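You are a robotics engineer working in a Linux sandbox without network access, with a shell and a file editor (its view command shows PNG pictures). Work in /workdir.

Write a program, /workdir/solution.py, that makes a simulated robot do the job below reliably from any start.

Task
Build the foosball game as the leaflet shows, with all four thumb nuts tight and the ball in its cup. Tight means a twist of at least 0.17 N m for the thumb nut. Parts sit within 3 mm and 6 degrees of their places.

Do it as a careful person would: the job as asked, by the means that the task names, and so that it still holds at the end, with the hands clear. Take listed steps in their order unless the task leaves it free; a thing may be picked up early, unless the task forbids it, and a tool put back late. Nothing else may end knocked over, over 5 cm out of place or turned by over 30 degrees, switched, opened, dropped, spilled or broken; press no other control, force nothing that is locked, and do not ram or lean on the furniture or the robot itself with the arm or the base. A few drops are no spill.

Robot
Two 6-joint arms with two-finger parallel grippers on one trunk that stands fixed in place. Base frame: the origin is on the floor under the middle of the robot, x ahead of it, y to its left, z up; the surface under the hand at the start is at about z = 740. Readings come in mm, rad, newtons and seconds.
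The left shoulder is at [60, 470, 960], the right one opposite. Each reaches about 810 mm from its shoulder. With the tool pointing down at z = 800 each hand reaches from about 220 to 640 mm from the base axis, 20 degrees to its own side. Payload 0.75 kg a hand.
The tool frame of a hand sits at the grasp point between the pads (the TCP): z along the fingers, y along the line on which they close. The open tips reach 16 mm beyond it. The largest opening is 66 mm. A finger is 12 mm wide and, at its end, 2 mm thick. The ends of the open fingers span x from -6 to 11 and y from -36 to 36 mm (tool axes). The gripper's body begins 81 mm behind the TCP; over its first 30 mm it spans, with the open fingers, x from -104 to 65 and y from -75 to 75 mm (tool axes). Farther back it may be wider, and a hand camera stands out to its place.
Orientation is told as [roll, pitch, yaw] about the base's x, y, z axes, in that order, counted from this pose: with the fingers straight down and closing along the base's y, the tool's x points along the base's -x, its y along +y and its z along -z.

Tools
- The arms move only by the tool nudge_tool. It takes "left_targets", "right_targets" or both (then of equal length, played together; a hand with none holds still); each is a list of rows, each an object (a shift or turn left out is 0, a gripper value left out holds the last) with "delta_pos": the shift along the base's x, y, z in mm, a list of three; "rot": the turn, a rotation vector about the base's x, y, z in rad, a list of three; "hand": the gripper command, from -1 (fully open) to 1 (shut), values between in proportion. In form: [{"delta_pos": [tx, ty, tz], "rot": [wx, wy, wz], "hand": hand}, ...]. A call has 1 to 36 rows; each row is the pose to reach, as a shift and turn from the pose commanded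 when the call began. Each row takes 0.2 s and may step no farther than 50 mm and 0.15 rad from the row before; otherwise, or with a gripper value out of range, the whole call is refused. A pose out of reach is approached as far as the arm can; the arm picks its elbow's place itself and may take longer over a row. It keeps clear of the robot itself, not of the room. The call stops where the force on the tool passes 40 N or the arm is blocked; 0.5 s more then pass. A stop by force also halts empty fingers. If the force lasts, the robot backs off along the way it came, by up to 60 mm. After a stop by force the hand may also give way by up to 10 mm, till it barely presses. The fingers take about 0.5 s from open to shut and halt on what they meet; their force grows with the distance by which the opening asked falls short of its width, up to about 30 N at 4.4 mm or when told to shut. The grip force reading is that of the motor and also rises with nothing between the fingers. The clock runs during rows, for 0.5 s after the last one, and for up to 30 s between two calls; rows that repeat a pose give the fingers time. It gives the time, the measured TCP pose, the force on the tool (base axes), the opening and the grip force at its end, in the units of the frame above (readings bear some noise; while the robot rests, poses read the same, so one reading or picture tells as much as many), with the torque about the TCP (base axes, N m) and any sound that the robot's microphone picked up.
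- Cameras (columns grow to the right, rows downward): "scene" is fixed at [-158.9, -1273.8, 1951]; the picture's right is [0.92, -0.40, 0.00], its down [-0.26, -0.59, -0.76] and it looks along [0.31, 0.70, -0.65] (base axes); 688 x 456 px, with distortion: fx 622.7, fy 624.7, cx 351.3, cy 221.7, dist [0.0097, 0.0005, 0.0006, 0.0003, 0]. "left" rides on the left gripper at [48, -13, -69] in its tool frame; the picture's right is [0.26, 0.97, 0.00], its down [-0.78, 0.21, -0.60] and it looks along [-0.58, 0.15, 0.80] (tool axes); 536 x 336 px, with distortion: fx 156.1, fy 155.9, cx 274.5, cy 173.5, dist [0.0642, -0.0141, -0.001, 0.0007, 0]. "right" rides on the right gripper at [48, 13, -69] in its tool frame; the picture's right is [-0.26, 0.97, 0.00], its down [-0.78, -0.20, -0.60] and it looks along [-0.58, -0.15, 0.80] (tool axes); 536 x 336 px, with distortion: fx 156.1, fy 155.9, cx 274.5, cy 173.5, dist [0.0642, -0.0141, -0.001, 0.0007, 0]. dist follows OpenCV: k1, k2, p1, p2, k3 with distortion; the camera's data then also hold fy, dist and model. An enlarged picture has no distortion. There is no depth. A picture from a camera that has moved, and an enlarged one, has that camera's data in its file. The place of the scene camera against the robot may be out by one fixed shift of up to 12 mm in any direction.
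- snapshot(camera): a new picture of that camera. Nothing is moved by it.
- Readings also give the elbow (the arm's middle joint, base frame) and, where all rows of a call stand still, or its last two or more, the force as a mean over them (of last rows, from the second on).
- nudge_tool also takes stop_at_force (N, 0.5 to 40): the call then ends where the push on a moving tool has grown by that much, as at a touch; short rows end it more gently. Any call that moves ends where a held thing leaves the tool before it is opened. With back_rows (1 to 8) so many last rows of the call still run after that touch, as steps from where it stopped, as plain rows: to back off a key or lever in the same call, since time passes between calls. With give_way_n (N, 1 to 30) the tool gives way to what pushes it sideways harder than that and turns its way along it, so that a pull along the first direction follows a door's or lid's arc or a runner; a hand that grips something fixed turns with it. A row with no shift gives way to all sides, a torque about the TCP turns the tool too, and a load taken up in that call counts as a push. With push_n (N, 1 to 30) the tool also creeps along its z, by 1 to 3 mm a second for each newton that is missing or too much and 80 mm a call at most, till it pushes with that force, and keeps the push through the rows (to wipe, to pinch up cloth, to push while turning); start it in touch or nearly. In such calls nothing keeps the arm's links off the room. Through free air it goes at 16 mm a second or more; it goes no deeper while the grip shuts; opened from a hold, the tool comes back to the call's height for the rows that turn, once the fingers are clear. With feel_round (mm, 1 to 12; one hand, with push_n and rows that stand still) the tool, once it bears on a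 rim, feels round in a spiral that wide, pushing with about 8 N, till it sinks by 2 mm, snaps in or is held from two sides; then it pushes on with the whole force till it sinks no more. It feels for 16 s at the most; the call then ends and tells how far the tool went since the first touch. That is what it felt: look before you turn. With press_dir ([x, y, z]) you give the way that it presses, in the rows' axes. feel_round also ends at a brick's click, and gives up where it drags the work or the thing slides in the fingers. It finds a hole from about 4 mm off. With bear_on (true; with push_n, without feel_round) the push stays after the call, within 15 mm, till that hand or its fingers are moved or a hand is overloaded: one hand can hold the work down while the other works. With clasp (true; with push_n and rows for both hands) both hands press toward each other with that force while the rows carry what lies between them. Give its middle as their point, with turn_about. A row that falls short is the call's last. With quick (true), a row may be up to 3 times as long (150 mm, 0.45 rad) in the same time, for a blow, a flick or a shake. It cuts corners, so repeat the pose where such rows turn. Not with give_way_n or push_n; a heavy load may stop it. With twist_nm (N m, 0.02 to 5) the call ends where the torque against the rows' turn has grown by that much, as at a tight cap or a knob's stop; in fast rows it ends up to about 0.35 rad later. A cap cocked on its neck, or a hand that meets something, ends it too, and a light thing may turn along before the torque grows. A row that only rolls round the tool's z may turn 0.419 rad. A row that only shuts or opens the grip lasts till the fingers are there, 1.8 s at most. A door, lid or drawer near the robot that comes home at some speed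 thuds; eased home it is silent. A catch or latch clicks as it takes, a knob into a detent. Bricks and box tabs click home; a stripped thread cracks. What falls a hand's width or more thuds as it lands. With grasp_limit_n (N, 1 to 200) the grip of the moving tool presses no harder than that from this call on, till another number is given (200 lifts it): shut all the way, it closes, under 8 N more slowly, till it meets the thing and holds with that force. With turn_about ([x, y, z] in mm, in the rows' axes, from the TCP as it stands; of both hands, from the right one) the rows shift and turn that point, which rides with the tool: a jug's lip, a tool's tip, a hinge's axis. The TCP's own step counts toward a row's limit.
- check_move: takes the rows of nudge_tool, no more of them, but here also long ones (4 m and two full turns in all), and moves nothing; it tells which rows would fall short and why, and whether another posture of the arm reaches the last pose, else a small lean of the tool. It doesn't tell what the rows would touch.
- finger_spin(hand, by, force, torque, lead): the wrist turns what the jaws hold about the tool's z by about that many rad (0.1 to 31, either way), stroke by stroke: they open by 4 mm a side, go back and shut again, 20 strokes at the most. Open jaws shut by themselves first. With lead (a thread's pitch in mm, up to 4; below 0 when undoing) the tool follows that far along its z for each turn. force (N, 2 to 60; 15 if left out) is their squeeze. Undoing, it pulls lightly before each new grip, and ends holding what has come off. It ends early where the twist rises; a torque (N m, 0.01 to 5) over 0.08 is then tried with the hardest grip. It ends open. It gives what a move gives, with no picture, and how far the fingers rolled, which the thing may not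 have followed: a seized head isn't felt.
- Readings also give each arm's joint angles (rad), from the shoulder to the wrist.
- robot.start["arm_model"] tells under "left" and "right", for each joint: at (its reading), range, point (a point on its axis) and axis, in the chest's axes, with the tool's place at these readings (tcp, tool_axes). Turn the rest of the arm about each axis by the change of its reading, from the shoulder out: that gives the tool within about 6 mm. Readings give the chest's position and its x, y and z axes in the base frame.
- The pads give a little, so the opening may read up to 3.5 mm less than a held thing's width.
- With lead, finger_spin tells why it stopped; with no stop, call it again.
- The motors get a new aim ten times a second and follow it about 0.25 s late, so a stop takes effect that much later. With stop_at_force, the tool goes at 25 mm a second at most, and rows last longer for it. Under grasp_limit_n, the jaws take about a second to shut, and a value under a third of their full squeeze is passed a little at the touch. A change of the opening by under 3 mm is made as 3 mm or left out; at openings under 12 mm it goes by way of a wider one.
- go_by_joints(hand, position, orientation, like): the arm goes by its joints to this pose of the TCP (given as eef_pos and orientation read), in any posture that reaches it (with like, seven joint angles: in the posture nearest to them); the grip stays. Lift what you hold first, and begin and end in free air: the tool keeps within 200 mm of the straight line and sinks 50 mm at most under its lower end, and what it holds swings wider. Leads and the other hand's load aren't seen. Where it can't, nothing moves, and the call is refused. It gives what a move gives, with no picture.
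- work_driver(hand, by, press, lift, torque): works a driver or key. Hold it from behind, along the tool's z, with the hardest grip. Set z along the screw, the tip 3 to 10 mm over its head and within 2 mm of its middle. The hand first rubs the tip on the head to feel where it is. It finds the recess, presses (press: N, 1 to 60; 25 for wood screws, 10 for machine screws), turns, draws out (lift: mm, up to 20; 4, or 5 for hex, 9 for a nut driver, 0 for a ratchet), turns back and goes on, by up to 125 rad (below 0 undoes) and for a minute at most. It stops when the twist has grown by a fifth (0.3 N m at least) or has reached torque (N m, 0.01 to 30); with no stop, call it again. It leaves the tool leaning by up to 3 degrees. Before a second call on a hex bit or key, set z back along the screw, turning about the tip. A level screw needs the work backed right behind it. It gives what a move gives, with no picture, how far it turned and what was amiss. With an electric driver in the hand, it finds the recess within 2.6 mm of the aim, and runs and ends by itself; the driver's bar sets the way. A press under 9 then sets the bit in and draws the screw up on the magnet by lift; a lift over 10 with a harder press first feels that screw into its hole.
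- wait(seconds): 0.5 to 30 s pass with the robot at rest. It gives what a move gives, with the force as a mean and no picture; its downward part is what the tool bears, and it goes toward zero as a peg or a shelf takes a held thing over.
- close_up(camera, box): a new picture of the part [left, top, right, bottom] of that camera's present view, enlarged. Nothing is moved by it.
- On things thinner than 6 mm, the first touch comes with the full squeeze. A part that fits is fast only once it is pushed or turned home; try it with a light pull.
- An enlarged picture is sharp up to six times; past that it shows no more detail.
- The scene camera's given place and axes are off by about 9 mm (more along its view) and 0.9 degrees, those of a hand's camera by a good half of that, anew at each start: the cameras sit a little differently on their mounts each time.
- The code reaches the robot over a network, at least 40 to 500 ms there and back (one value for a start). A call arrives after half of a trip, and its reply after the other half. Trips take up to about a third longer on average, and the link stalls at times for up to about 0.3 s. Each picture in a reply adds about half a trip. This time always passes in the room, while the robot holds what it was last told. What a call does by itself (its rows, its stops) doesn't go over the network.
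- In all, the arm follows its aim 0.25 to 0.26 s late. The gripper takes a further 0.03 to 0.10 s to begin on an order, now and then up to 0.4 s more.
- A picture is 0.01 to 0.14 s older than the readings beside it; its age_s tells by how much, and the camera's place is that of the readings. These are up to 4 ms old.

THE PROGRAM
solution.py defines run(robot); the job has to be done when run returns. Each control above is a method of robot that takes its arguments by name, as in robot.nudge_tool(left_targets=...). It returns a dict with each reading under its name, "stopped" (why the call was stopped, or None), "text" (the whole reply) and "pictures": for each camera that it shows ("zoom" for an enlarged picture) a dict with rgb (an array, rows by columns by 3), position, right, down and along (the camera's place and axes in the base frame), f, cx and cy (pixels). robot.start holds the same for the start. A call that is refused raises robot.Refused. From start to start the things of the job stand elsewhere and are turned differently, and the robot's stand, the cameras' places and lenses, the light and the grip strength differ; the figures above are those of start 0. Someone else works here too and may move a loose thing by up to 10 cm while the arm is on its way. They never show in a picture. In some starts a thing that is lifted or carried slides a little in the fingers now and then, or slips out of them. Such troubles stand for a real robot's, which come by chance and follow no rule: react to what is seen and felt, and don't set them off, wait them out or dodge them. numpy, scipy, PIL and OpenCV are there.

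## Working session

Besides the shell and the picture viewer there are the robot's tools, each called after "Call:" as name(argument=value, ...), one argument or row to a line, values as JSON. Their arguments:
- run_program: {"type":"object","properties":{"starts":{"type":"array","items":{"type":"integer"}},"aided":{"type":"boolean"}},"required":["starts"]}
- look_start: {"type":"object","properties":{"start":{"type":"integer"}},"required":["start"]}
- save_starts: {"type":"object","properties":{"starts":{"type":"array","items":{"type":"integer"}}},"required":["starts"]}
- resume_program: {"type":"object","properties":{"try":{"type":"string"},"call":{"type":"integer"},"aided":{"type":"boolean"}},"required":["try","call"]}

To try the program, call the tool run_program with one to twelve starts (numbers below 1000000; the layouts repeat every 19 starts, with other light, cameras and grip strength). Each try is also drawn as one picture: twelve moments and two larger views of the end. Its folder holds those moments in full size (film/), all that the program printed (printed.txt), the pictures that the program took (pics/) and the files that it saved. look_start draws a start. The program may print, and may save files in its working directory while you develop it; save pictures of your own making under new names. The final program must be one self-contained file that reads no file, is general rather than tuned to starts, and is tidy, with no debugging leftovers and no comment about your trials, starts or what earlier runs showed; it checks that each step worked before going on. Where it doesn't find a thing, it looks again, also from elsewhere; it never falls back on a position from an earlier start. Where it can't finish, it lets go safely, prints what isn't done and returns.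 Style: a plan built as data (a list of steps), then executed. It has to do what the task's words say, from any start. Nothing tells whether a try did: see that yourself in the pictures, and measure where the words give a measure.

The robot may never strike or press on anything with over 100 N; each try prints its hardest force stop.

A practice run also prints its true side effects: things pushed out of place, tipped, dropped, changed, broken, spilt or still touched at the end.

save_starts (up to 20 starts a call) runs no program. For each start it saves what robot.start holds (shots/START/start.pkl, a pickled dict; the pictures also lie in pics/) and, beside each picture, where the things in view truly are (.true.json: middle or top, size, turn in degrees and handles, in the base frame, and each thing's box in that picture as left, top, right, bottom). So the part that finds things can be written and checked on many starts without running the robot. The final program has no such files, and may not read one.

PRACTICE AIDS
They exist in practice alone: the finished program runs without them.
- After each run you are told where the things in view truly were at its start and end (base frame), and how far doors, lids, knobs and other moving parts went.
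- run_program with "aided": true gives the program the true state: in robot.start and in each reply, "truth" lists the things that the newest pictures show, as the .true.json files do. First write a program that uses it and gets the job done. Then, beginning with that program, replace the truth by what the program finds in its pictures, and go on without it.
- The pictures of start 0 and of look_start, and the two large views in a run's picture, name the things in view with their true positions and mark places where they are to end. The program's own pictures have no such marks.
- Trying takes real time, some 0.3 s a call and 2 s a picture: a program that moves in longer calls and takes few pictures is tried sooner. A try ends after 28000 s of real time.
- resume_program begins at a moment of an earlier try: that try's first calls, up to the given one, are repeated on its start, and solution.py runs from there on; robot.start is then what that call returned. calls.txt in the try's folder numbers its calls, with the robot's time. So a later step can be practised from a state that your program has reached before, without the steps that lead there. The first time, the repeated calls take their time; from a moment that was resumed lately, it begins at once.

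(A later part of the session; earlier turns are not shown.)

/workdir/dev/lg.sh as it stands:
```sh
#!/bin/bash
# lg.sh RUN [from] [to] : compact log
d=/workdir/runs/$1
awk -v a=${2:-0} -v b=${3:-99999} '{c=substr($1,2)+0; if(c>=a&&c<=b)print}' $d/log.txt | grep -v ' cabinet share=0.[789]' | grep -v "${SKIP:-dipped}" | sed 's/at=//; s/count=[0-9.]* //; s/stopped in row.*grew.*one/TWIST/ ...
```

View /tmp/m.png

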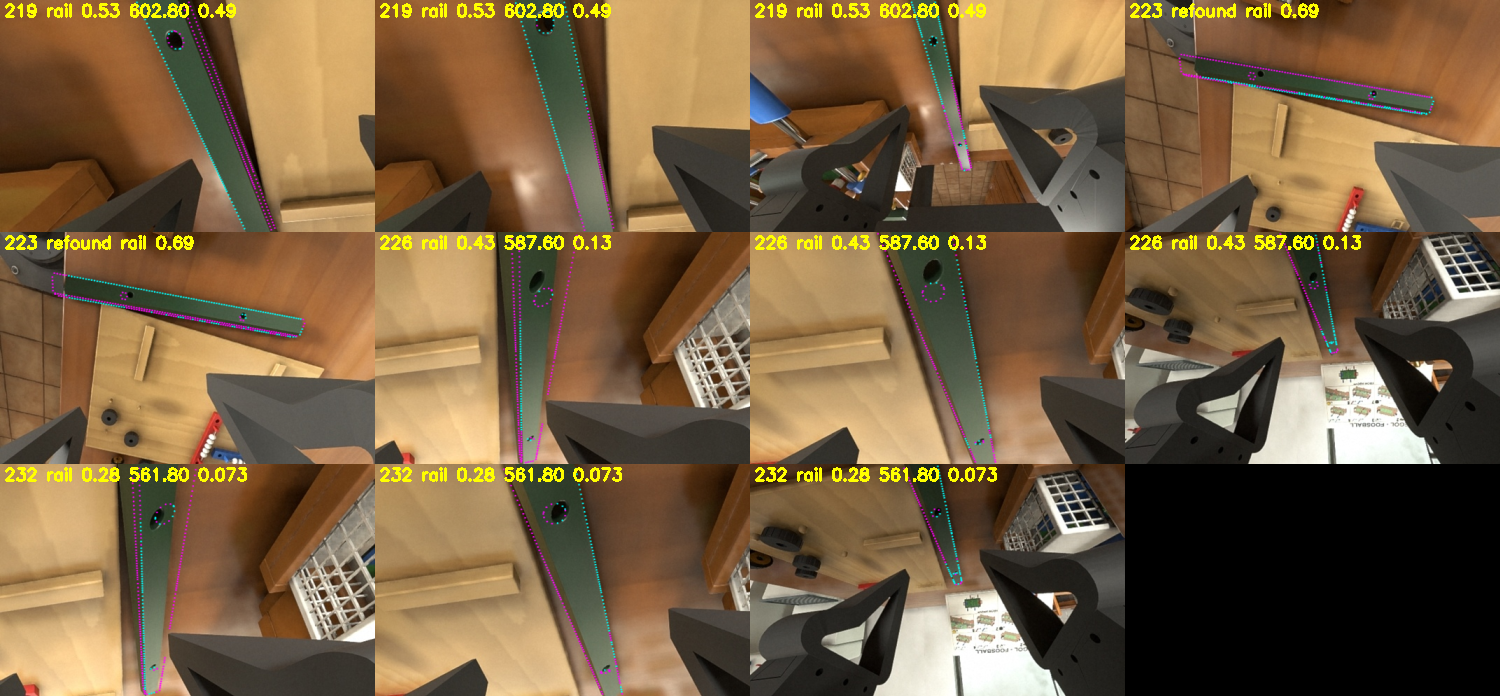

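```bash
cd /workdir && cat src/f_finding.py
```

```text
# ---------------------------------------------------------------- finding things by their colours

BLACK, TINTED = MATERIAL["black"], [MATERIAL[name] for name in ("table", "wood", "red", "blue", "brass", "yellow")]


class Colours:
    """How much each pixel of a view looks like each material, from 0 to 1; those with a strong tint are also known in shade."""

    def __init__(self, view, masks=()):
        self.view = view
        weights = np.float32([1, 1, 0.7]) / 0.09
        image = (view.image - view.tint).astype(np.float32) * weights
        gaps, dim = ((looks ** 2).sum(1) - 2 * image @ looks.T for looks in (LOOKS * weights, SHADED * weights))
        gaps[..., TINTED] = np.minimum(gaps[..., TINTED], dim[..., TINTED] + 1.5)
        gaps[..., BLACK] = np.minimum(gaps[..., BLACK], np.minimum(dim[..., BLACK], gaps[..., MATERIAL["hole"]]))
        self.maps = np.exp((gaps.min(-1, keepdims=True) - gaps) / 2).astype(np.float16)
        columns, rows = np.arange(2, view.size[0], 4), np.arange(2, view.size[1], 4)
        rays = view.rays(grid(columns, rows))
        covered = (cast(view.blockers() + list(masks), view.eye, rays)[3] >= 0) | (rays[:, 2] > -0.45)
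        covered = cv2.dilate(covered.reshape(len(columns), -1).T.astype(np.uint8), np.ones((3, 3)))
        self.free = np.pad(cv2.resize(covered, tuple(view.size), interpolation=cv2.INTER_NEAREST)[1:-1, 1:-1] == 0, 1)
        self.maps *= self.free[..., None]
        self.depths = np.full(self.free.shape, np.inf, np.float32)

    def index(self, pixels):
        x, y = (np.clip(pixels[..., k] + 0.5, 0, self.view.size[k] - 1).astype(np.int32) for k in (0, 1))
        return y * int(self.view.size[0]) + x

    def at(self, pixels, materials):
        """The likeness at these pixels, and whether they are in sight."""
        index = self.index(pixels)
        return self.maps.take(index * len(COLOURS) + materials), self.free.take(index)

    def hidden(self, points):
        """Whether points lie behind a claimed body."""
        return np.linalg.norm(points - self.view.eye, axis=-1) > self.depths.take(self.index(self.view.project(points)[0])) + 25

    def patch(self, shape, place, most):
        """A grid of pixels over a body, as columns and rows."""
        pixels = self.view.project(apply(place, block(shape.low - 4, shape.high + 4)))[0]
        low, high = np.clip(pixels.min(0), 0, self.view.size), np.clip(pixels.max(0), 0, self.view.size)
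        stride = int(math.sqrt(np.prod(high - low) / most)) + 1
        return [np.arange(int(a), int(b), stride) for a, b in zip(low, high)], stride

    def claim(self, shape, place):
        """Takes away the colours that this body explains, and notes how far off it is."""
        (xs, ys), stride = self.patch(shape, place, 20000)
        if not len(xs) * len(ys):
            return
        distance, shown, _, owner = cast([(shape, place)], self.view.eye, self.view.rays(grid(xs, ys)))
        window = self.depths[ys[0]:ys[-1] + 1, xs[0]:xs[-1] + 1]
        np.minimum(window, cv2.resize(distance.reshape(len(xs), -1).T, window.shape[::-1], interpolation=cv2.INTER_NEAREST), window)
        for material in np.unique(shown[owner == 0]):
            mask = np.zeros(self.free.shape, np.uint8)
            x, y = grid(xs, ys)[(owner == 0) & (shown == material)].astype(int).T
            mask[y, x] = 1
            self.maps[cv2.dilate(mask, np.ones((stride + 3, stride + 3))) > 0, material] = 0

    def seeds(self, kind):
        """Pixels in patches of a kind's key colour that aren't far too wide for it."""
        core = cv2.erode((self.maps[..., kind.key] > 0.7).astype(np.uint8), np.ones((2, 2)))[::2, ::2]
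        width = 1.2 * np.median(kind.shape.high - kind.shape.low) * self.view.f / (self.view.eye[2] - TABLE)
        wide = cv2.morphologyEx(core, cv2.MORPH_OPEN, np.ones((int(width) + 3,) * 2))
        return 2.0 * np.argwhere(core > cv2.dilate(wide, np.ones((5, 5))))[:, ::-1]


class Pattern:
    """Points on top of a resting thing with their colours, and a ring round it that lacks its key colour."""

    def __init__(self, kind, up):
        self.rest = kind.resting(up)
        corners = apply(self.rest, kind.shape.corners)[:, :2]
        self.step = float(np.clip(np.ptp(corners, axis=0).min() / 4.5, 4, 12))
        cell = self.step / 4
        xs, ys = (np.arange(low - 3 * self.step, high + 3 * self.step, cell) for low, high in zip(corners.min(0), corners.max(0)))
        height, material = from_above(kind.shape, self.rest, grid(xs, ys))
        points, solid = np.c_[grid(xs, ys), height], np.isfinite(height)

        def depth(mask):
            return distance_transform_edt(mask.reshape(len(xs), -1)).ravel() * cell

        groups = []
        for shown in np.unique(material[solid]):
            inside = depth(solid & (material == shown))
            if inside.max() >= 2.4 and (shown not in UNSURE or shown == np.bincount(material[solid]).argmax() == MATERIAL["net"]):
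                count = int(np.clip(math.sqrt((inside > 0).sum()) * cell / 2, 5, 30))
                groups.append((scattered(points[inside >= min(inside.max(), self.step) * 0.55], count), shown, 1))
            if shown == kind.key:
                self.anchor = points[np.argmax(np.minimum(inside, 2 * self.step) - 0.02 * np.linalg.norm(points, axis=1).clip(0, 400))]
        gap = depth(~solid)
        ring = scattered(points[(gap > 0.9 * self.step) & (gap < 1.4 * self.step), :2], 28)
        nearest = np.linalg.norm(ring[:, None] - points[solid, :2], axis=2).argmin(1)
        groups.append((np.c_[ring, points[solid, 2][nearest]], kind.key, -1))
        order = np.argsort(np.hstack([np.linspace(0, 1, len(group[0])) for group in groups]), kind="stable")
        self.points = (np.vstack([group[0] for group in groups]) - self.anchor)[order]
        self.materials, self.signs = (np.hstack([np.full(len(g[0]), g[k]) for g in groups])[order] for k in (1, 2))
        self.reach = np.linalg.norm(self.points[:, :2], axis=1).max()
        same = len(kind.twins) if up[2] ** 2 > 0.99 and (len(kind.twins) > 2 or norm(self.anchor[:2]) < self.step) else 1
        most = 40 * DEG if kind.square else math.pi / same
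        self.yaws = np.arange(-most, most, np.clip(1.2 * self.step / self.reach, 1.5 * DEG, 30 * DEG))

    def scores(self, colours, anchors, yaws, most=None):
        x, y, z = self.points[:most].T
        cos, sin = np.cos(yaws)[:, None], np.sin(yaws)[:, None]
        points = anchors[:, None] + np.stack([cos * x - sin * y, sin * x + cos * y, z + 0 * cos], -1)
        likeness, seen = totals = np.zeros((2,) + points.shape[:2], np.float32)
        for c in colours:
            near = c.view.may_show(anchors, 0.4 * self.reach) & ~(c.hidden(anchors) & (self.reach < 60))
            totals[:, near] += c.at(c.view.project(points[near])[0], self.materials[:most])
        mean, inside = (likeness + 0.04) / (seen + 0.1), self.signs[:most] > 0
        return mean[:, inside].mean(1) - 0.6 * mean[:, ~inside].mean(1)

    def guesses(self, colours, seeds, level, odds):
        """The best scores with their poses, for a thing that rests at this level."""
        anchors = np.vstack([c.view.on_level(pixels, level + self.anchor[2]) for c, pixels in zip(colours, seeds)])
        anchors = anchors[odds(anchors - EZ * self.anchor[2]) > 0]
        anchors = anchors[np.unique(np.rint(anchors[:, :2] / self.step), axis=0, return_index=True)[1]]
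        anchors, yaws = np.repeat(anchors, len(self.yaws), 0), np.tile(self.yaws, len(anchors))
        for most, keep in ((10, 4000), (24, 600), (None, 200)):
            scores = np.hstack([self.scores(colours, anchors[k:k + 20000], yaws[k:k + 20000], most)
                                for k in range(0, len(yaws) + 1, 20000)])
            best = np.argsort(-scores)[:keep]
            scores, anchors, yaws = scores[best], anchors[best], yaws[best]
        return [(score, flat_pose(*anchor, yaw) @ shifted(self.rest, -self.anchor))
                for score, anchor, yaw in zip(scores, anchors, yaws)]


LOW_LEVELS, ALL_LEVELS = (0, 14, 28), (0, 14, 28, 55, 85)
UNSURE = [MATERIAL[name] for name in ("steel", "net", "hole", "bore", "brass", "skin")]


def scattered(points, count):
    """Some of the points, each as far as can be from those before it."""
    chosen, gaps = [0], np.full(len(points), np.inf)
    while len(chosen) < min(count, len(points)):
        gaps = np.minimum(gaps, np.linalg.norm(points - points[chosen[-1]], axis=1))
        chosen.append(gaps.argmax())
    return points[chosen]


@functools.lru_cache(maxsize=None)
def patterns(kind):
    return [Pattern(kind, up) for up in [*kind.rests, *kind.tips]]


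def likeness(colours, kind, place, others):
    """How well the colours in and round a thing's outline agree with this pose, up to 1.

    Every patch of the thing counts alike, however small it shows.
    """
    values, cells, spill = [np.zeros(0)], [np.zeros((0, 3))], 0.0
    for c in colours:
        (xs, ys), stride = c.patch(kind.shape, place, 6000)
        if min(len(xs), len(ys)) < 3:
            continue
        rays = c.view.rays(grid(xs, ys))
        distance, shown, _, owner = cast([(kind.shape, place)] + list(others), c.view.eye, rays)
        value, seen = c.at(grid(xs, ys), np.where(owner == 0, shown, kind.key))
        inside = seen & (owner == 0) & ~np.isin(shown, UNSURE)
        beside = distance_transform_edt((owner != 0).reshape(len(xs), -1)).ravel()
        beside = seen & (beside * stride > 1.5) & (beside < 5) & ((owner < 0) | (shown != kind.key))
        spill += value[beside].sum(dtype=float)
        points = apply(inverse(place), c.view.eye + rays[inside] * distance[inside, None])
        values.append(value[inside])
        cells.append(np.c_[np.rint(points[:, :2] / (kind.shape.reach / 4)), shown[inside] == kind.key])
    values, cell = np.hstack(values), np.unique(np.vstack(cells), axis=0, return_inverse=True)[1].ravel()
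    counts = np.bincount(cell)
    weights = np.minimum(counts, 25)
    return float(np.bincount(cell, values) / counts @ weights / (weights.sum() + 5) * len(values) / (len(values) + spill + 1))


def loose_doubt(kind, place, angle, shift, eye):
    """The doubt about a thing's pose: an angle in degrees, a shift in mm, and twice that toward the eye."""
    middle = apply(place, kind.shape.middle)
    return (spread(min(angle, 2.5 * shift / kind.shape.reach / DEG), shift, about=middle - place[:3, 3])
            + spread(0, (0, 0, 2 * shift), axes=swing(EZ, unit(eye - middle))) + kind.sway(place))


def in_sight(colours, kind, place):
    """The share of a thing that at least one of the views shows."""
    points = apply(place @ inverse(patterns(kind)[0].rest), patterns(kind)[0].points + patterns(kind)[0].anchor)
    return np.any([c.at(c.view.project(points)[0], 0)[1] for c in colours], axis=0).mean()


def uncovered(views, kind, place, known):
    """From 1 down to 0 as the known bodies would hide most of a thing from each of the views."""
    points = apply(place, kind.skin[::len(kind.skin) // 60 + 1])
    shares = [(cast(known, view.eye, unit(points - view.eye))[0] > np.linalg.norm(points - view.eye, axis=1) - 8).mean() for view in views]
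    return min(1.0, max(shares) / 0.6)


def supported(kind, place, known, eye):
    """From 1 down to 0 as a thing at this pose would hang in the air or be sunk in the ground."""
    relief, points = Relief(known), apply(place, kind.skin)
    afloat = min(relief.gap(points, 8), points[:, 2].min() - TABLE - 20)
    sunk = -relief.gap(points, -16)
    return float(np.clip(1.5 - (max(afloat, sunk) - 0.03 * norm(eye - place[:3, 3])) / 10, 0, 1))


def judge(kind, colours, place, doubt, known):
    """Fits a thing to the views: how sure it is that it is there, and its pose."""
    views = [c.view for c in colours]
    found = fit(views, kind.shape, place, doubt, known)
    quality = math.sqrt(found.share * likeness(colours, kind, found.pose, known))
    if known and not kind.square:
        quality *= uncovered(views, kind, found.pose, known)
    return quality * (supported(kind, found.pose, known, views[0].eye) if known else 1.0), found.pose


def within(centre, radius):
    """The odds for a thing that is somewhere within a radius of a point."""
    return lambda points: np.linalg.norm(points[..., :2] - centre[:2], axis=-1) < radius


def find(kind, colours, known, odds, levels=LOW_LEVELS):
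    """The best-looking thing of this kind that isn't among the known bodies: its quality and pose.

    `odds` tells for some points how believable it is, from 0 to 1, that the thing rests there.
    """
    seeds = [c.seeds(kind) for c in colours]
    guesses = [(score - 0.03 * (pattern is not patterns(kind)[0]), place) for pattern in patterns(kind)
               for level in ((0,) if kind.square else levels) for score, place in pattern.guesses(colours, seeds, TABLE + level, odds)]
    guesses.sort(key=lambda guess: -guess[0])
    tried, best, small = [], (0.0, None), kind.shape.reach < 60
    for score, place in guesses:
        enough = 4 if kind.shape.reach > 100 else 10 if kind.shape.reach > 30 or best[0] > 0.75 else 45
        if len(tried) >= enough or score < max(0.3, guesses[0][0] - 0.3 - 0.2 * (best[0] < 0.6)):
            break
        middle = apply(place, kind.shape.middle)
        there = [p for p in tried if norm(middle - apply(p, kind.shape.middle)) < 20]
        if len(there) > 3 or any(p[2, :3] @ place[2, :3] > 0.8 and (len(kind.twins) > 1 and p[2, 2] > 0.9 or p[:3, 0] @ place[:3, 0] > 0.7)
                                 for p in there):
            continue
        tried.append(place)
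        best_placed = sorted(colours, key=lambda c: norm(c.view.eye - middle) + 1e3 * (small * c.hidden(middle) - in_sight([c], kind, place)))[:3]
        eye = best_placed[0].view.eye
        doubt = (spread((0.4, 0.4, 3), (12, 20, 2), place) if kind.square
                 else loose_doubt(kind, place, 8, 0.7 * patterns(kind)[0].step, eye))
        quality, place = judge(kind, best_placed, place, doubt, known)
        if len(colours) > 1 and quality > 0.4 and in_sight(best_placed[:1], kind, place) > 0.8:
            quality = max(quality, judge(kind, best_placed[:1], place, loose_doubt(kind, place, 2, 2, eye), known)[0])
        quality *= min(1.0, in_sight(colours, kind, place) / (0.4 if kind.square else 0.8))
        quality *= max(odds(apply(place, kind.shape.middle)), 0.65)
        if quality > best[0]:
            best = quality, place
    return best


def find_all(kinds, colours, known, odds, nooks):
    """One thing for each kind of the list, as far as they show; the surest takes its pixels first.

    The last views may be of `nooks`: each of these is also searched alone, and then a doubtful match will do.
    """
    def best(kind):
        groups = [colours] + [[c] for c in colours[len(colours) - nooks:]]
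        finds = [find(kind, group, known, odds(kind), ALL_LEVELS if nooks else LOW_LEVELS) for group in groups]
        return max(finds, key=lambda offer: offer[0])

    kinds, known, things, offers = list(kinds), list(known), [], {}
    while kinds:
        offers = {kind: offers.get(kind) or best(kind) for kind in set(kinds)}
        good = [kind for kind in offers if offers[kind][0] >= (0.5 if nooks else kind.sure)]
        if not good:
            break
        kind = max(good, key=lambda k: offers[k][0])
        things.append(Thing(kind, offers[kind][1]))
        record("found", None, kind=kind, quality=offers[kind][0], pose=offers[kind][1])
        kinds.remove(kind)
        known.append(things[-1].body)
        for c in colours:
            c.claim(*known[-1])
        offers = {other: offer for other, offer in offers.items() if other.key != kind.key}
    return things
```

```bash
cd /workdir && sed -n 95,250p src/e_vision.py; cat dev/t_shade.py | head -40
```

```text
        step = view.project(apply(place, seen + tangent * SAMPLE_STEP))[0] - pixel
        length = np.linalg.norm(step, axis=1)
        keep = (curved | facing_first | facing_second) & (depth > 20) & view.shows(pixel) & (length > 0.08)
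        spacing = max(3.0, length[keep].sum() / (2.5 * most))
        keep &= number % np.ceil(spacing / np.maximum(length, 0.08)).astype(int) == 0
        seen, sharp, pixel, depth, kind = seen[keep], apply(place, sharp[keep]), pixel[keep], depth[keep], kind[keep]
        normal = unit(step[keep]) @ np.array([[0.0, 1.0], [-1.0, 0.0]])
        width = radius[keep, 0] * view.f / depth

        count = len(seen)
        base = view.project(sharp)[0]
        aside = normal * np.where(curved[keep], 1.5 + 0.12 * width, 1.5)[:, None]
        rays = view.rays(np.vstack([base, base - aside, base + aside]))
        bodies = [(shape, place)] + list(others) + view.blockers()
        distance, material, facing, owner = (v.reshape((3, count) + v.shape[1:]) for v in cast(bodies, view.eye, rays))
        own = np.linalg.norm(sharp - view.eye, axis=1)
        slack = np.where(curved[keep], 0.8 + 0.6 * radius[keep, 0], 0.6)
        hidden = ((owner[1:] != 0) & (distance[1:] < own - 4)).any(0)
        change = LOOKS[material[2]] - LOOKS[material[1]]
        contrast = np.linalg.norm(change, axis=1)
        crease = ((facing[1] * facing[2]).sum(1) < 0.8) & (width < 4)
        stepped = np.abs(np.minimum(distance[1], 1e4) - np.minimum(distance[2], 1e4)) > 12
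        keep = (distance[0] > own - slack) & ~hidden & ((contrast > 0.3) | crease | stepped | (kind == LINE))

        self.points, self.normal, self.width = seen[keep], normal[keep], width[keep]
        self.leeway = np.hypot(1.2, 0.25 * view.f / depth[keep])
        bore = (material[1:, keep] == MATERIAL["bore"]).any(0)
        self.line, self.plain = kind[keep] == LINE, ((contrast[keep] <= 0.3) | bore) & (kind[keep] != LINE)
        change = np.where(self.line[:, None], LOOKS[MATERIAL["white"]] - LOOKS[MATERIAL["pitch"]], change[keep])
        contrast = np.maximum(np.linalg.norm(change, axis=1), 1e-6)
        self.direction = change / contrast[:, None]
        self.expected = np.select([self.plain, self.line], [0.12, np.clip(self.width / 5, 0.1, 0.5)], 0.45 * contrast)
        mirroring = (kind == SIDE) & (material[1:] == MATERIAL["steel"]).any(0)
        self.weight = np.select([bore, mirroring[keep], self.plain], [1.0, 0.12, 0.3], 1.0)

    def __len__(self):
        return len(self.points)

    def profiles(self, place, radius):
        """How much the picture looks like each edge, at whole pixels along its normal."""
        pixel = self.view.project(apply(place, self.points))[0]
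        gap = np.where(self.line, np.maximum(1.8, self.width), 1.2)[:, None, None]
        centres = pixel[:, None] + np.arange(-radius, radius + 1)[:, None] * self.normal[:, None]
        along = (self.normal @ np.array([[0.0, -1.2], [1.2, 0.0]]))[:, None]
        before, here, after = (
            (self.view.sample(centres + side * gap * self.normal[:, None] + along)
             + self.view.sample(centres + side * gap * self.normal[:, None] - along)) / 2 for side in (-1, 0, 1))
        change = np.where(self.line[:, None, None], here - (before + after) / 2, after - before)
        response = np.einsum("nsk,nk->ns", change, self.direction)
        response[self.plain] = np.linalg.norm(change[self.plain], axis=2) - 0.02
        return np.maximum(response / self.expected[:, None], 0) * self.view.shows(centres, 1)

    def slopes(self, place):
        """How far each point moves along its normal, in pixels, for each part of a twist."""
        view = self.view
        world = apply(place, self.points)
        pixel, depth = view.project(world)
        back = -(self.normal * (pixel - view.centre)).sum(1, keepdims=True)
        gradient = np.hstack([self.normal * view.f, back]) @ view.pose[:3, :3].T / depth[:, None]
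        return np.hstack([np.cross(world - place[:3, 3], gradient), gradient])

    def matches(self, place, radius):
        """The offset of the best edge near each point, and its strength from 0 to 1."""
        profile = self.profiles(place, radius + 1)
        inner = profile[:, 1:-1]
        peak = (inner >= profile[:, :-2]) & (inner > profile[:, 2:])
        nearness = np.exp(-0.5 * (np.arange(-radius, radius + 1) / (0.8 * radius)) ** 2)
        best = (np.tanh(inner) * peak * nearness).argmax(1)
        rows = np.arange(len(best))
        low, top, high = (profile[rows, best + k] for k in range(3))
        fine = np.clip((high - low) / np.maximum(2 * (2 * top - low - high), 1e-6), -0.5, 0.5)
        return best - radius + fine, np.clip(1.6 * top - 0.3, 0, 1) * peak[rows, best]


class Fit:
    """A fitted pose; `share` of its `count` expected edge points were found, and `weakest` in the worst view."""

    def __init__(self, place, share=0.0, count=0.0, weakest=0.0, information=None):
        self.pose, self.share, self.count, self.weakest = place, share, count, weakest
        self.information = np.zeros((6, 6)) if information is None else information


def search(outlines, place, root, offset):
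    """The best node of a grid over the doubt that is left, and the doubt that remains after it."""
    slopes = np.vstack([o.slopes(place) for o in outlines]) @ root
    values, vectors = np.linalg.eigh(slopes.T @ slopes / len(slopes))
    sizes = np.sqrt(np.maximum(values, 1e-9))
    step = 1.5
    while np.prod(2 * np.floor(2.2 * sizes / step + 0.3) + 1) > 4000:
        step *= 1.15
    halves = np.floor(2.2 * sizes / step + 0.3)
    nodes = np.stack(np.meshgrid(*[np.arange(-h, h + 1) * step / s for h, s in zip(halves, sizes)]), -1).reshape(-1, 6)
    nodes = nodes[(nodes ** 2).sum(1) < 9] @ vectors.T
    radius = int(min(3 * norm(sizes) + step + 2, 110))
    profiles = np.vstack([np.minimum(o.profiles(place, radius), 1) * o.weight[:, None] for o in outlines])
    profiles = maximum_filter1d(profiles, 2 * int(step * 0.6) + 1, axis=1)
    profiles = cv2.blur(profiles.astype(np.float32), (2 * int(step * 0.5) + 1, 1))
    index = np.clip(np.rint(nodes @ slopes.T).astype(int) + radius, 0, 2 * radius)
    score = profiles[np.arange(len(slopes)), index].mean(1) - 0.006 * ((nodes + offset) ** 2).sum(1)
    return root @ nodes[score.argmax()], root @ vectors * np.minimum(1, 0.7 * step / sizes), norm(np.minimum(sizes, step))


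def slid(outlines, place, doubt):
    """The best-looking pose along a slender thing's length, on which most of its edges are silent."""
    size = math.sqrt(place[:3, 0] @ doubt[3:, 3:] @ place[:3, 0])

    def score(x):
        there = place @ pose(EX * x)
        return sum(np.minimum(o.profiles(there, 1).max(1), 1) @ o.weight for o in outlines) - 0.4 * (x / size) ** 2

    return place @ pose(EX * max(np.linspace(-3.5, 3.5, 2 * int(7 * min(size, 5)) + 3) * size, key=score))


def fit(views, shape, start, doubt, others=(), most=450):
    """Fits a shape to the edges in the views, from a start pose whose twist has the covariance `doubt`."""
    doubt = doubt + spread(0.01, 0.01)
    prior, first_root = np.linalg.inv(doubt), np.linalg.cholesky(doubt)
    place, root = start, first_root
    views = [view for view in views if view.may_show(start[:3, 3], shape.reach)]

    def look(points):
        found = (Outline(view, shape, place, others, points) for view in views)
        return [o for o in found if len(o) >= 4]

    for _ in range(4):
        outlines = look(min(most, 220))
        if not outlines:
            return Fit(start)
        twist, root, left = search(outlines, place, root, np.linalg.solve(first_root, difference(place, start)))
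        place = moved(place, twist)
        if left < 4.5:
            break
    for stage, (radius, scale) in enumerate(((5, 2.0), (4, 1.2), (3, 0.8), (3, 0.6))):
        if stage % 2 == 0:
            outlines = look(most)
            if not outlines:
                return Fit(start)
        if stage == 1 and shape.slender:
            place = slid(outlines, place, doubt)
        offset, strength = np.hstack([o.matches(place, radius) for o in outlines])
        slopes = np.vstack([o.slopes(place) for o in outlines])
        trust = np.hstack([o.weight for o in outlines])
        gain = min(1.0, 40 / max((trust * strength).sum(), 1)) / 0.5 ** 2
        twist, away = np.zeros(6), difference(place, start)
        for _ in range(4):
            weight = gain * trust * strength / (1 + ((offset - slopes @ twist) / scale) ** 2)
            information = slopes.T @ (slopes * weight[:, None])
            twist = np.linalg.solve(information + prior, slopes.T @ (weight * offset) - prior @ away)
        place = moved(place, twist)
    found = strength * np.exp(-0.5 * ((offset - slopes @ twist) / np.hstack([o.leeway for o in outlines])) ** 2)
    parts = zip(np.split(found, np.cumsum([len(o) for o in outlines])), outlines)
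    weakest = min((part @ o.weight + 3) / (o.weight.sum() + 3) for part, o in parts)
    return Fit(place, float(found @ trust / trust.sum()), float(trust.sum()), float(weakest), information)
"""finder on the recorded first surveys: quality of each true find and of the best false one"""
import sys; A=sys.argv[1:]; sys.argv=['x']; exec(open('/workdir/dev/show.py').read().split("if __name__")[0])
import re
F.record=lambda *a,**k:None
for run in A[0].split(','):
    L=open(folder(run)+'/log.txt').read().split('CHECKPOINT')[0]; ck=min(int(x.split('ck')[-1][:-4]) for x in glob.glob(folder(run)+'/ck*'))
    T=undump(folder(run)+'/ck%d.pkl'%ck).table
    T.phantoms=[]; E0=T.edge; F0=T.fixtures
    views=[get(run,int(i))['views'][0] for i in re.findall(r'#(\d+) tile',L)]
    colours=[Colours(v,T.masks()) for v in views]
    for c in colours: c.claim(*T.cabinet.body)
    known=[T.cabinet.body]+[t.body for t in T.fixtures]; out=[]; left=list(T.loose)
    import json; TT=json.load(open(glob.glob('/workdir/shots/%d/pics/*scene.true.json'%(int(run[9:])%19))[0])); TT=TT['things'] if isinstance(TT,dict) else TT
    tn=[np.array(t['centre']) for t in TT if t['name']=='thumb nut']
    for kind in PARTS:
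        qs=[]
        for k in range(kind.count):
            T.edge=(STAND_FRONT,0.); T.fixtures=F0[:1]; q,p=find(kind,colours,known,T.odds(kind,T.cabinet.pose[:3,3],700)); T.edge=E0; T.fixtures=F0
            if p is None: qs.append('-'); continue
            t=Thing(kind,p); m=[x for x in left if x.kind is kind and norm(x.middle-t.middle)<15]
            qs.append('%.2f%s'%(q,'' if (any(norm((x-t.middle)[:2])<18 for x in tn) if kind is NUT else m) else '!'+fmt(p)))
            if m: left.remove(m[0])
            known.append(t.body)
            for c in colours: c.claim(*t.body)
        if kind in (NUT,BALL) or '!' in ''.join(qs): out.append(kind.name.replace(' score','').replace(' rod','').replace('thumb ','')[:6]+' '+','.join(qs))
    fp=['%s %.2f%s'%(kind.name[:5],q,fmt(p) if q>0.5 else '') for kind in (RAIL,GOAL,NUT,BALL,BARS['red'],BARS['blue']) for q,p in [find(kind,colours,known,T.odds(kind,T.cabinet.pose[:3,3],700),ALL_LEVELS)] if q>0]
    print(run[9:],' '.join(out),'|| false:',' '.join(fp),flush=True)
```

```bash
cd /workdir && SKIP='dipped\|hauled\|kept\|reviewed' W=170 dev/lg.sh 048_start21 1125 1185; python3 dev/show.py 048_start21 314,378 0.75; grep -n "^11[34][0-9]" runs/048_start21/calls.txt | sed -n 12,20p | cut -c1-400
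```

```text
c1127 t1653 pull pin=1 shift=[ 0 -30. 0.] gone=[ -0.26 -31.28 1.33] opening=5.10 to=(363.3,-116.6,740.0|-89 t0)
c1128 t1653 series total=6.19 series=[]
c1138 t1671 #311 refound thumb nut q=0.89 (288.4,-493.2,739.9|72 t4)
c1138 t1671 #313 refound thumb nut q=0.030 (286.2,-406.7,762.3|-45 t72)
c1138 t1671 leg arm=right cost=0.14 last=True start=(286.8,-495.2,759.1|57 t5) end=(440.3,-43.4,858.7|-74 t9)
c1142 t1680 #314 thumb nut s=0.69 weakest=0.69 (286.6,-496.0,737.1|74 t1)
c1145 t1684 close in miss=[-0.67 0.11 0.1 ]
c1146 t1686 reply stopped=stopped in row 4 (right hand): the force on the tool passed its limit at 52 N (the readings are from after the stop); the commanded pose is now 
c1146 t1686 trouble text=the right arm was stopped: stopped in row 4 (right hand): the force on the tool passed its limit at 52 N (the readings are from after the stop); 
c1151 t1694 series total=2.90 series=[]
c1157 t1702 leg arm=right cost=0.18 last=True start=(287.4,-492.9,758.9|-76 t8) end=(440.6,-43.2,858.7|-89 t9)
c1161 t1709 #318 thumb nut s=0.81 weakest=0.77 (287.1,-494.2,738.6|73 t2)
c1164 t1713 close in miss=[ 0.58 -0.02 -0.01]
c1166 t1715 shut opening=22.40 miss=[ 0.11 0.25 -0.28 -0.42 0.09 -0.38]
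c1169 t1717 #319 thumb nut s=0.78 weakest=0.77 (285.1,-493.2,767.4|-77 t1)
c1172 t1722 #320 thumb nut s=0.88 weakest=0.86 (437.0,-43.5,864.8|-89 t1)
c1175 t1723 #322 thumb nut s=0.86 weakest=0.82 (440.1,-43.9,851.5|-89 t0)
c1180 t1728 #324 thumb nut s=0.78 weakest=0.76 (441.3,-75.1,834.5|-89 t0)
c1180 t1728 sounded height=0.17
c1184 t1732 #326 thumb nut s=0.84 weakest=0.79 (439.5,-43.9,855.2|-89 t0)
1141:1141 1679.8 s nudge_tool
1142:1142 1679.9 s close_up
1143:1143 1681.0 s nudge_tool
1144:1144 1682.2 s nudge_tool
1145:1145 1684.2 s nudge_tool
1146:1146 1685.7 s nudge_tool
1147:1147 1686.4 s nudge_tool
1148:1148 1687.4 s nudge_tool
1149:1149 1689.0 s nudge_tool
```

View /tmp/m.png

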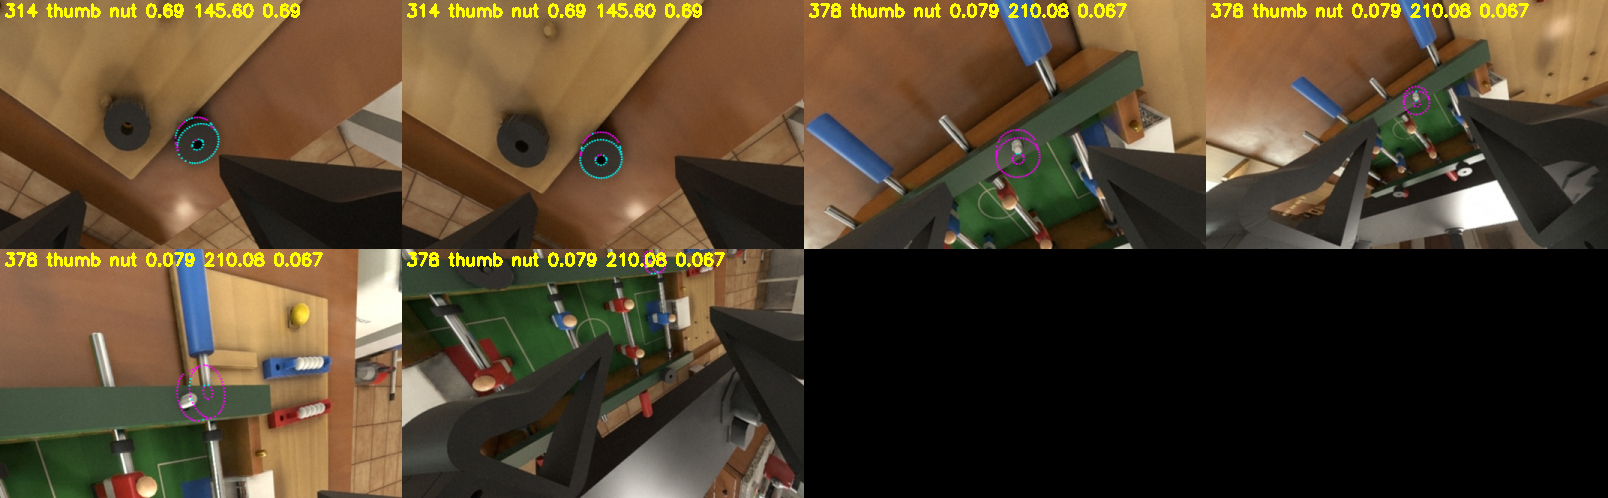

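```bash
cd /workdir && SKIP='dipped\|hauled\|kept\|reviewed' W=170 dev/lg.sh 048_start21 1315 1346; cat dev/nutstat.py; python3 dev/show.py 048_start18 336,338,340 0.7
```

```text
c1315 t1901 #358 thumb nut s=0.48 weakest=0.46 (260.5,-457.9,751.6|170 t57)
c1318 t1905 close in miss=[-0.64 0.27 0.45]
c1320 t1912 shut opening=25.60 miss=[-0.08 -0.05 -0.18 0.1 0.69 0.06]
c1323 t1914 #359 thumb nut s=0.45 weakest=0.43 (260.2,-460.7,778.9|15 t53)
c1323 t1914 #360 thumb nut s=0.54 weakest=0.57 (261.8,-460.4,771.4|19 t39)
c1326 t1920 #361 thumb nut s=0.50 weakest=0.53 (443.6,-186.9,867.2|166 t1)
c1326 t1920 #362 thumb nut s=0.51 weakest=0.54 (443.3,-188.1,867.8|166 t9)
c1329 t1921 #364 thumb nut s=0.53 weakest=0.55 (441.5,-185.1,853.6|166 t2)
c1329 t1921 #365 thumb nut s=0.54 weakest=0.55 (440.7,-185.2,853.4|166 t6)
c1334 t1927 #367 thumb nut s=0.47 weakest=0.50 (443.9,-213.8,833.5|166 t0)
c1334 t1927 #368 thumb nut s=0.46 weakest=0.50 (444.3,-213.5,833.7|166 t3)
c1334 t1927 #369 cabinet s=0.58 (362.2,-114.6,739.6|-89 t0)
c1334 t1927 sounded height=0.15
c1338 t1930 #370 thumb nut s=0.53 weakest=0.54 (441.3,-182.7,852.6|166 t0)
c1338 t1930 #371 thumb nut s=0.53 weakest=0.56 (440.7,-183.0,852.6|166 t5)
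c1339 t1932 dip aim=[0. 0. 0.] tried=[-0.03 0.59 0 ] height=1.67
c1340 t1934 peck height=-2.22 offset=[-0.52 -0.75 0 ]
c1342 t1934 #373 thumb nut s=0.57 weakest=0.60 (443.7,-182.8,841.2|166 t0)
c1342 t1934 #374 thumb nut s=0.57 weakest=0.60 (443.5,-183.0,841.2|166 t2)
c1342 t1934 #375 cabinet s=0.67 (362.1,-115.0,739.8|-89 t0)
c1342 t1934 seen height=-1.76 offset=[-0.98 -1.06 0 ]
import re,sys,glob
rows=[]
for d in sorted(sum((glob.glob('/workdir/runs/%s_start*'%p) for p in sys.argv[1].split(',')),[])):
    L=open(d+'/log.txt').read().split('\n'); cur=None; nut=False
    for l in L:
        if ' sounded ' in l: nut=True; snd=float(l.split('=')[1]); cur=[]
        if not nut: continue
        f=lambda k:[float(x) for x in re.search(k+r'=\[(.*?)\]',l).group(1).split()]
        if ' dip ' in l: tried=f('tried'); aim=f('aim')
        if ' peck ' in l: ph=float(re.search(r'height=(\S+)',l).group(1)); po=f('offset')
        if 'thumb nut share' in l: sh=float(re.search(r'share=(\S+)',l).group(1)); tl=re.search(r't(\d+)\)',l).group(1)
        if ' seen ' in l: cur.append('(%.1f,%.1f)>(%.1f,%.1f)h%.1f s%.2f t%s'%(*tried[:2],*f('offset')[:2],float(re.search(r'height=(\S+)',l).group(1)),sh,tl))
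        if ' seated ' in l or ' trouble ' in l:
            m=re.search(r'\[\[(.*?)\]',l)
            print(d.split('/')[-1].replace('_start','/'),'z%.1f'%snd,' | '.join(cur),'=>',(m.group(1) if m and sh>0.44 else 'FAIL')); nut=False
```

View /tmp/m.png

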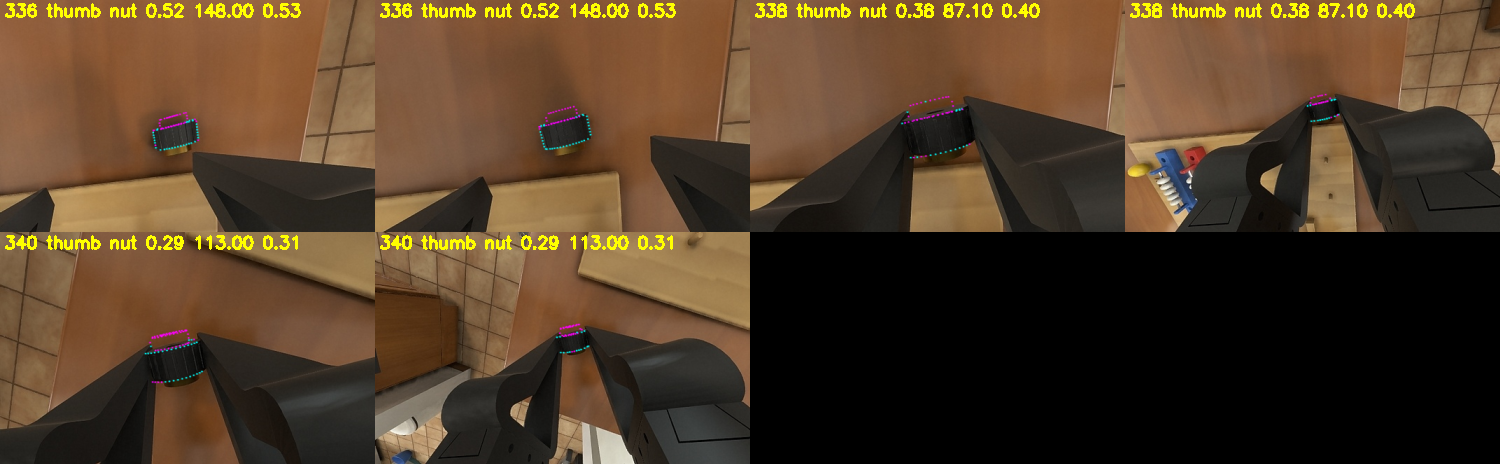

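```bash
cd /workdir && python3 dev/show.py 048_start21 358,360n,370n,373n,373p 0.7; grep -n "def nut_shape" -A8 src/c_parts.py; grep -n "NUT_GRIP\|RAIL_RESTS" src/*.py | head -4; SKIP='dipped\|hauled\|reviewed' W=170 dev/lg.sh 048_start21 1300 1315;  SKIP='dipped\|hauled\|reviewed' W=170 dev/lg.sh 048_start18 | grep -B8 '#336'
```

```text
54:def nut_shape():
55-    return Shape([cylinder("black", EZ * 4.8, EZ * 16, 12.2, 0.2), cylinder("brass", EZ * 0, EZ * 4.8, 7.7, 0.2),
56-                  cylinder("hole", EZ * -0.05, EZ * 16.05, 3.25)])
57-
58-
59-def bar_shape(colour):
60-    """Along x."""
61-    solids = [box(colour, (-54, 54), (-8, 8), (0, 10.8), 0.8), cylinder("steel", (-33, 0, 19.5), (33, 0, 19.5), 1.2)]
62-    for s in SIDES:
src/c_parts.py:86:RAIL_RESTS = (43.0, 87.0)
src/l_station.py:9:NUT_GRIP = 20.0
src/l_station.py:75:        return cls(point, [(arm, point[None] + EZ * (NUT_GRIP + arm.link.hand), np.zeros(1)) for arm in arms])
src/m_scout.py:202:        for kind, hints in ((RACK, []), (TRAY, [rail @ pose(-EY * y) for rail in rails for y in RAIL_RESTS if rail[0, 0] > 0.7])):
c1301 t1879 CHECKPOINT done=11 cpu=288
c1301 t1879 series total=11.36 series=[]
c1307 t1889 #348 kept thumb nut q=0.000 (290.1,-406.0,759.5|-42 t69)
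c1307 t1889 #349 refound thumb nut q=0.20 (267.1,-454.8,745.6|-8 t5)
c1311 t1893 #350 kept thumb nut q=0.000 (290.1,-406.0,759.5|-42 t69)
c1311 t1893 #351 refound thumb nut q=0.79 (260.1,-459.0,751.5|174 t55)
c1311 t1893 #352 kept ball q=0.000 (543.4,-345.6,754.8|-7 t0)
c1311 t1893 #353 refound ball q=0.030 (543.4,-345.6,754.8|-7 t0)
c1311 t1893 #354 kept red score bar q=0.29 (441.2,-372.0,743.1|92 t22)
c1311 t1893 #355 refound red score bar q=0.74 (439.6,-410.6,747.6|-88 t6)
c1311 t1893 #356 kept blue score bar q=0.22 (489.1,-352.5,739.8|-92 t0)
c1311 t1893 #357 refound blue score bar q=0.76 (485.7,-409.1,747.9|-88 t6)
c1311 t1893 leg arm=right cost=1.93 last=True start=(273.9,-454.2,763.2|-161 t28) end=(444.0,-184.4,858.8|-14 t27)
c1315 t1901 #358 thumb nut s=0.48 weakest=0.46 (260.5,-457.9,751.6|170 t57)
c1153 t2118 wring twist=0.25 opening=21.50
c1154 t2119 wring twist=0.36 opening=21.50
c1155 t2120 wring twist=0.34 opening=21.50
c1158 t2126 CHECKPOINT done=11 cpu=267
c1158 t2126 series total=16.99 series=[]
c1164 t2139 #334 kept thumb nut q=0.63 (378.9,-472.9,752.4|73 t89)
c1164 t2139 #335 refound thumb nut q=0.71 (378.9,-472.9,752.4|97 t89)
c1164 t2139 leg arm=right cost=6.04 last=False start=(376.2,-457.6,759.0|-80 t19) end=(427.1,-463.3,761.2|-56 t24)
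c1168 t2175 #336 thumb nut s=0.52 weakest=0.53 (378.6,-471.8,751.9|98 t87)
```

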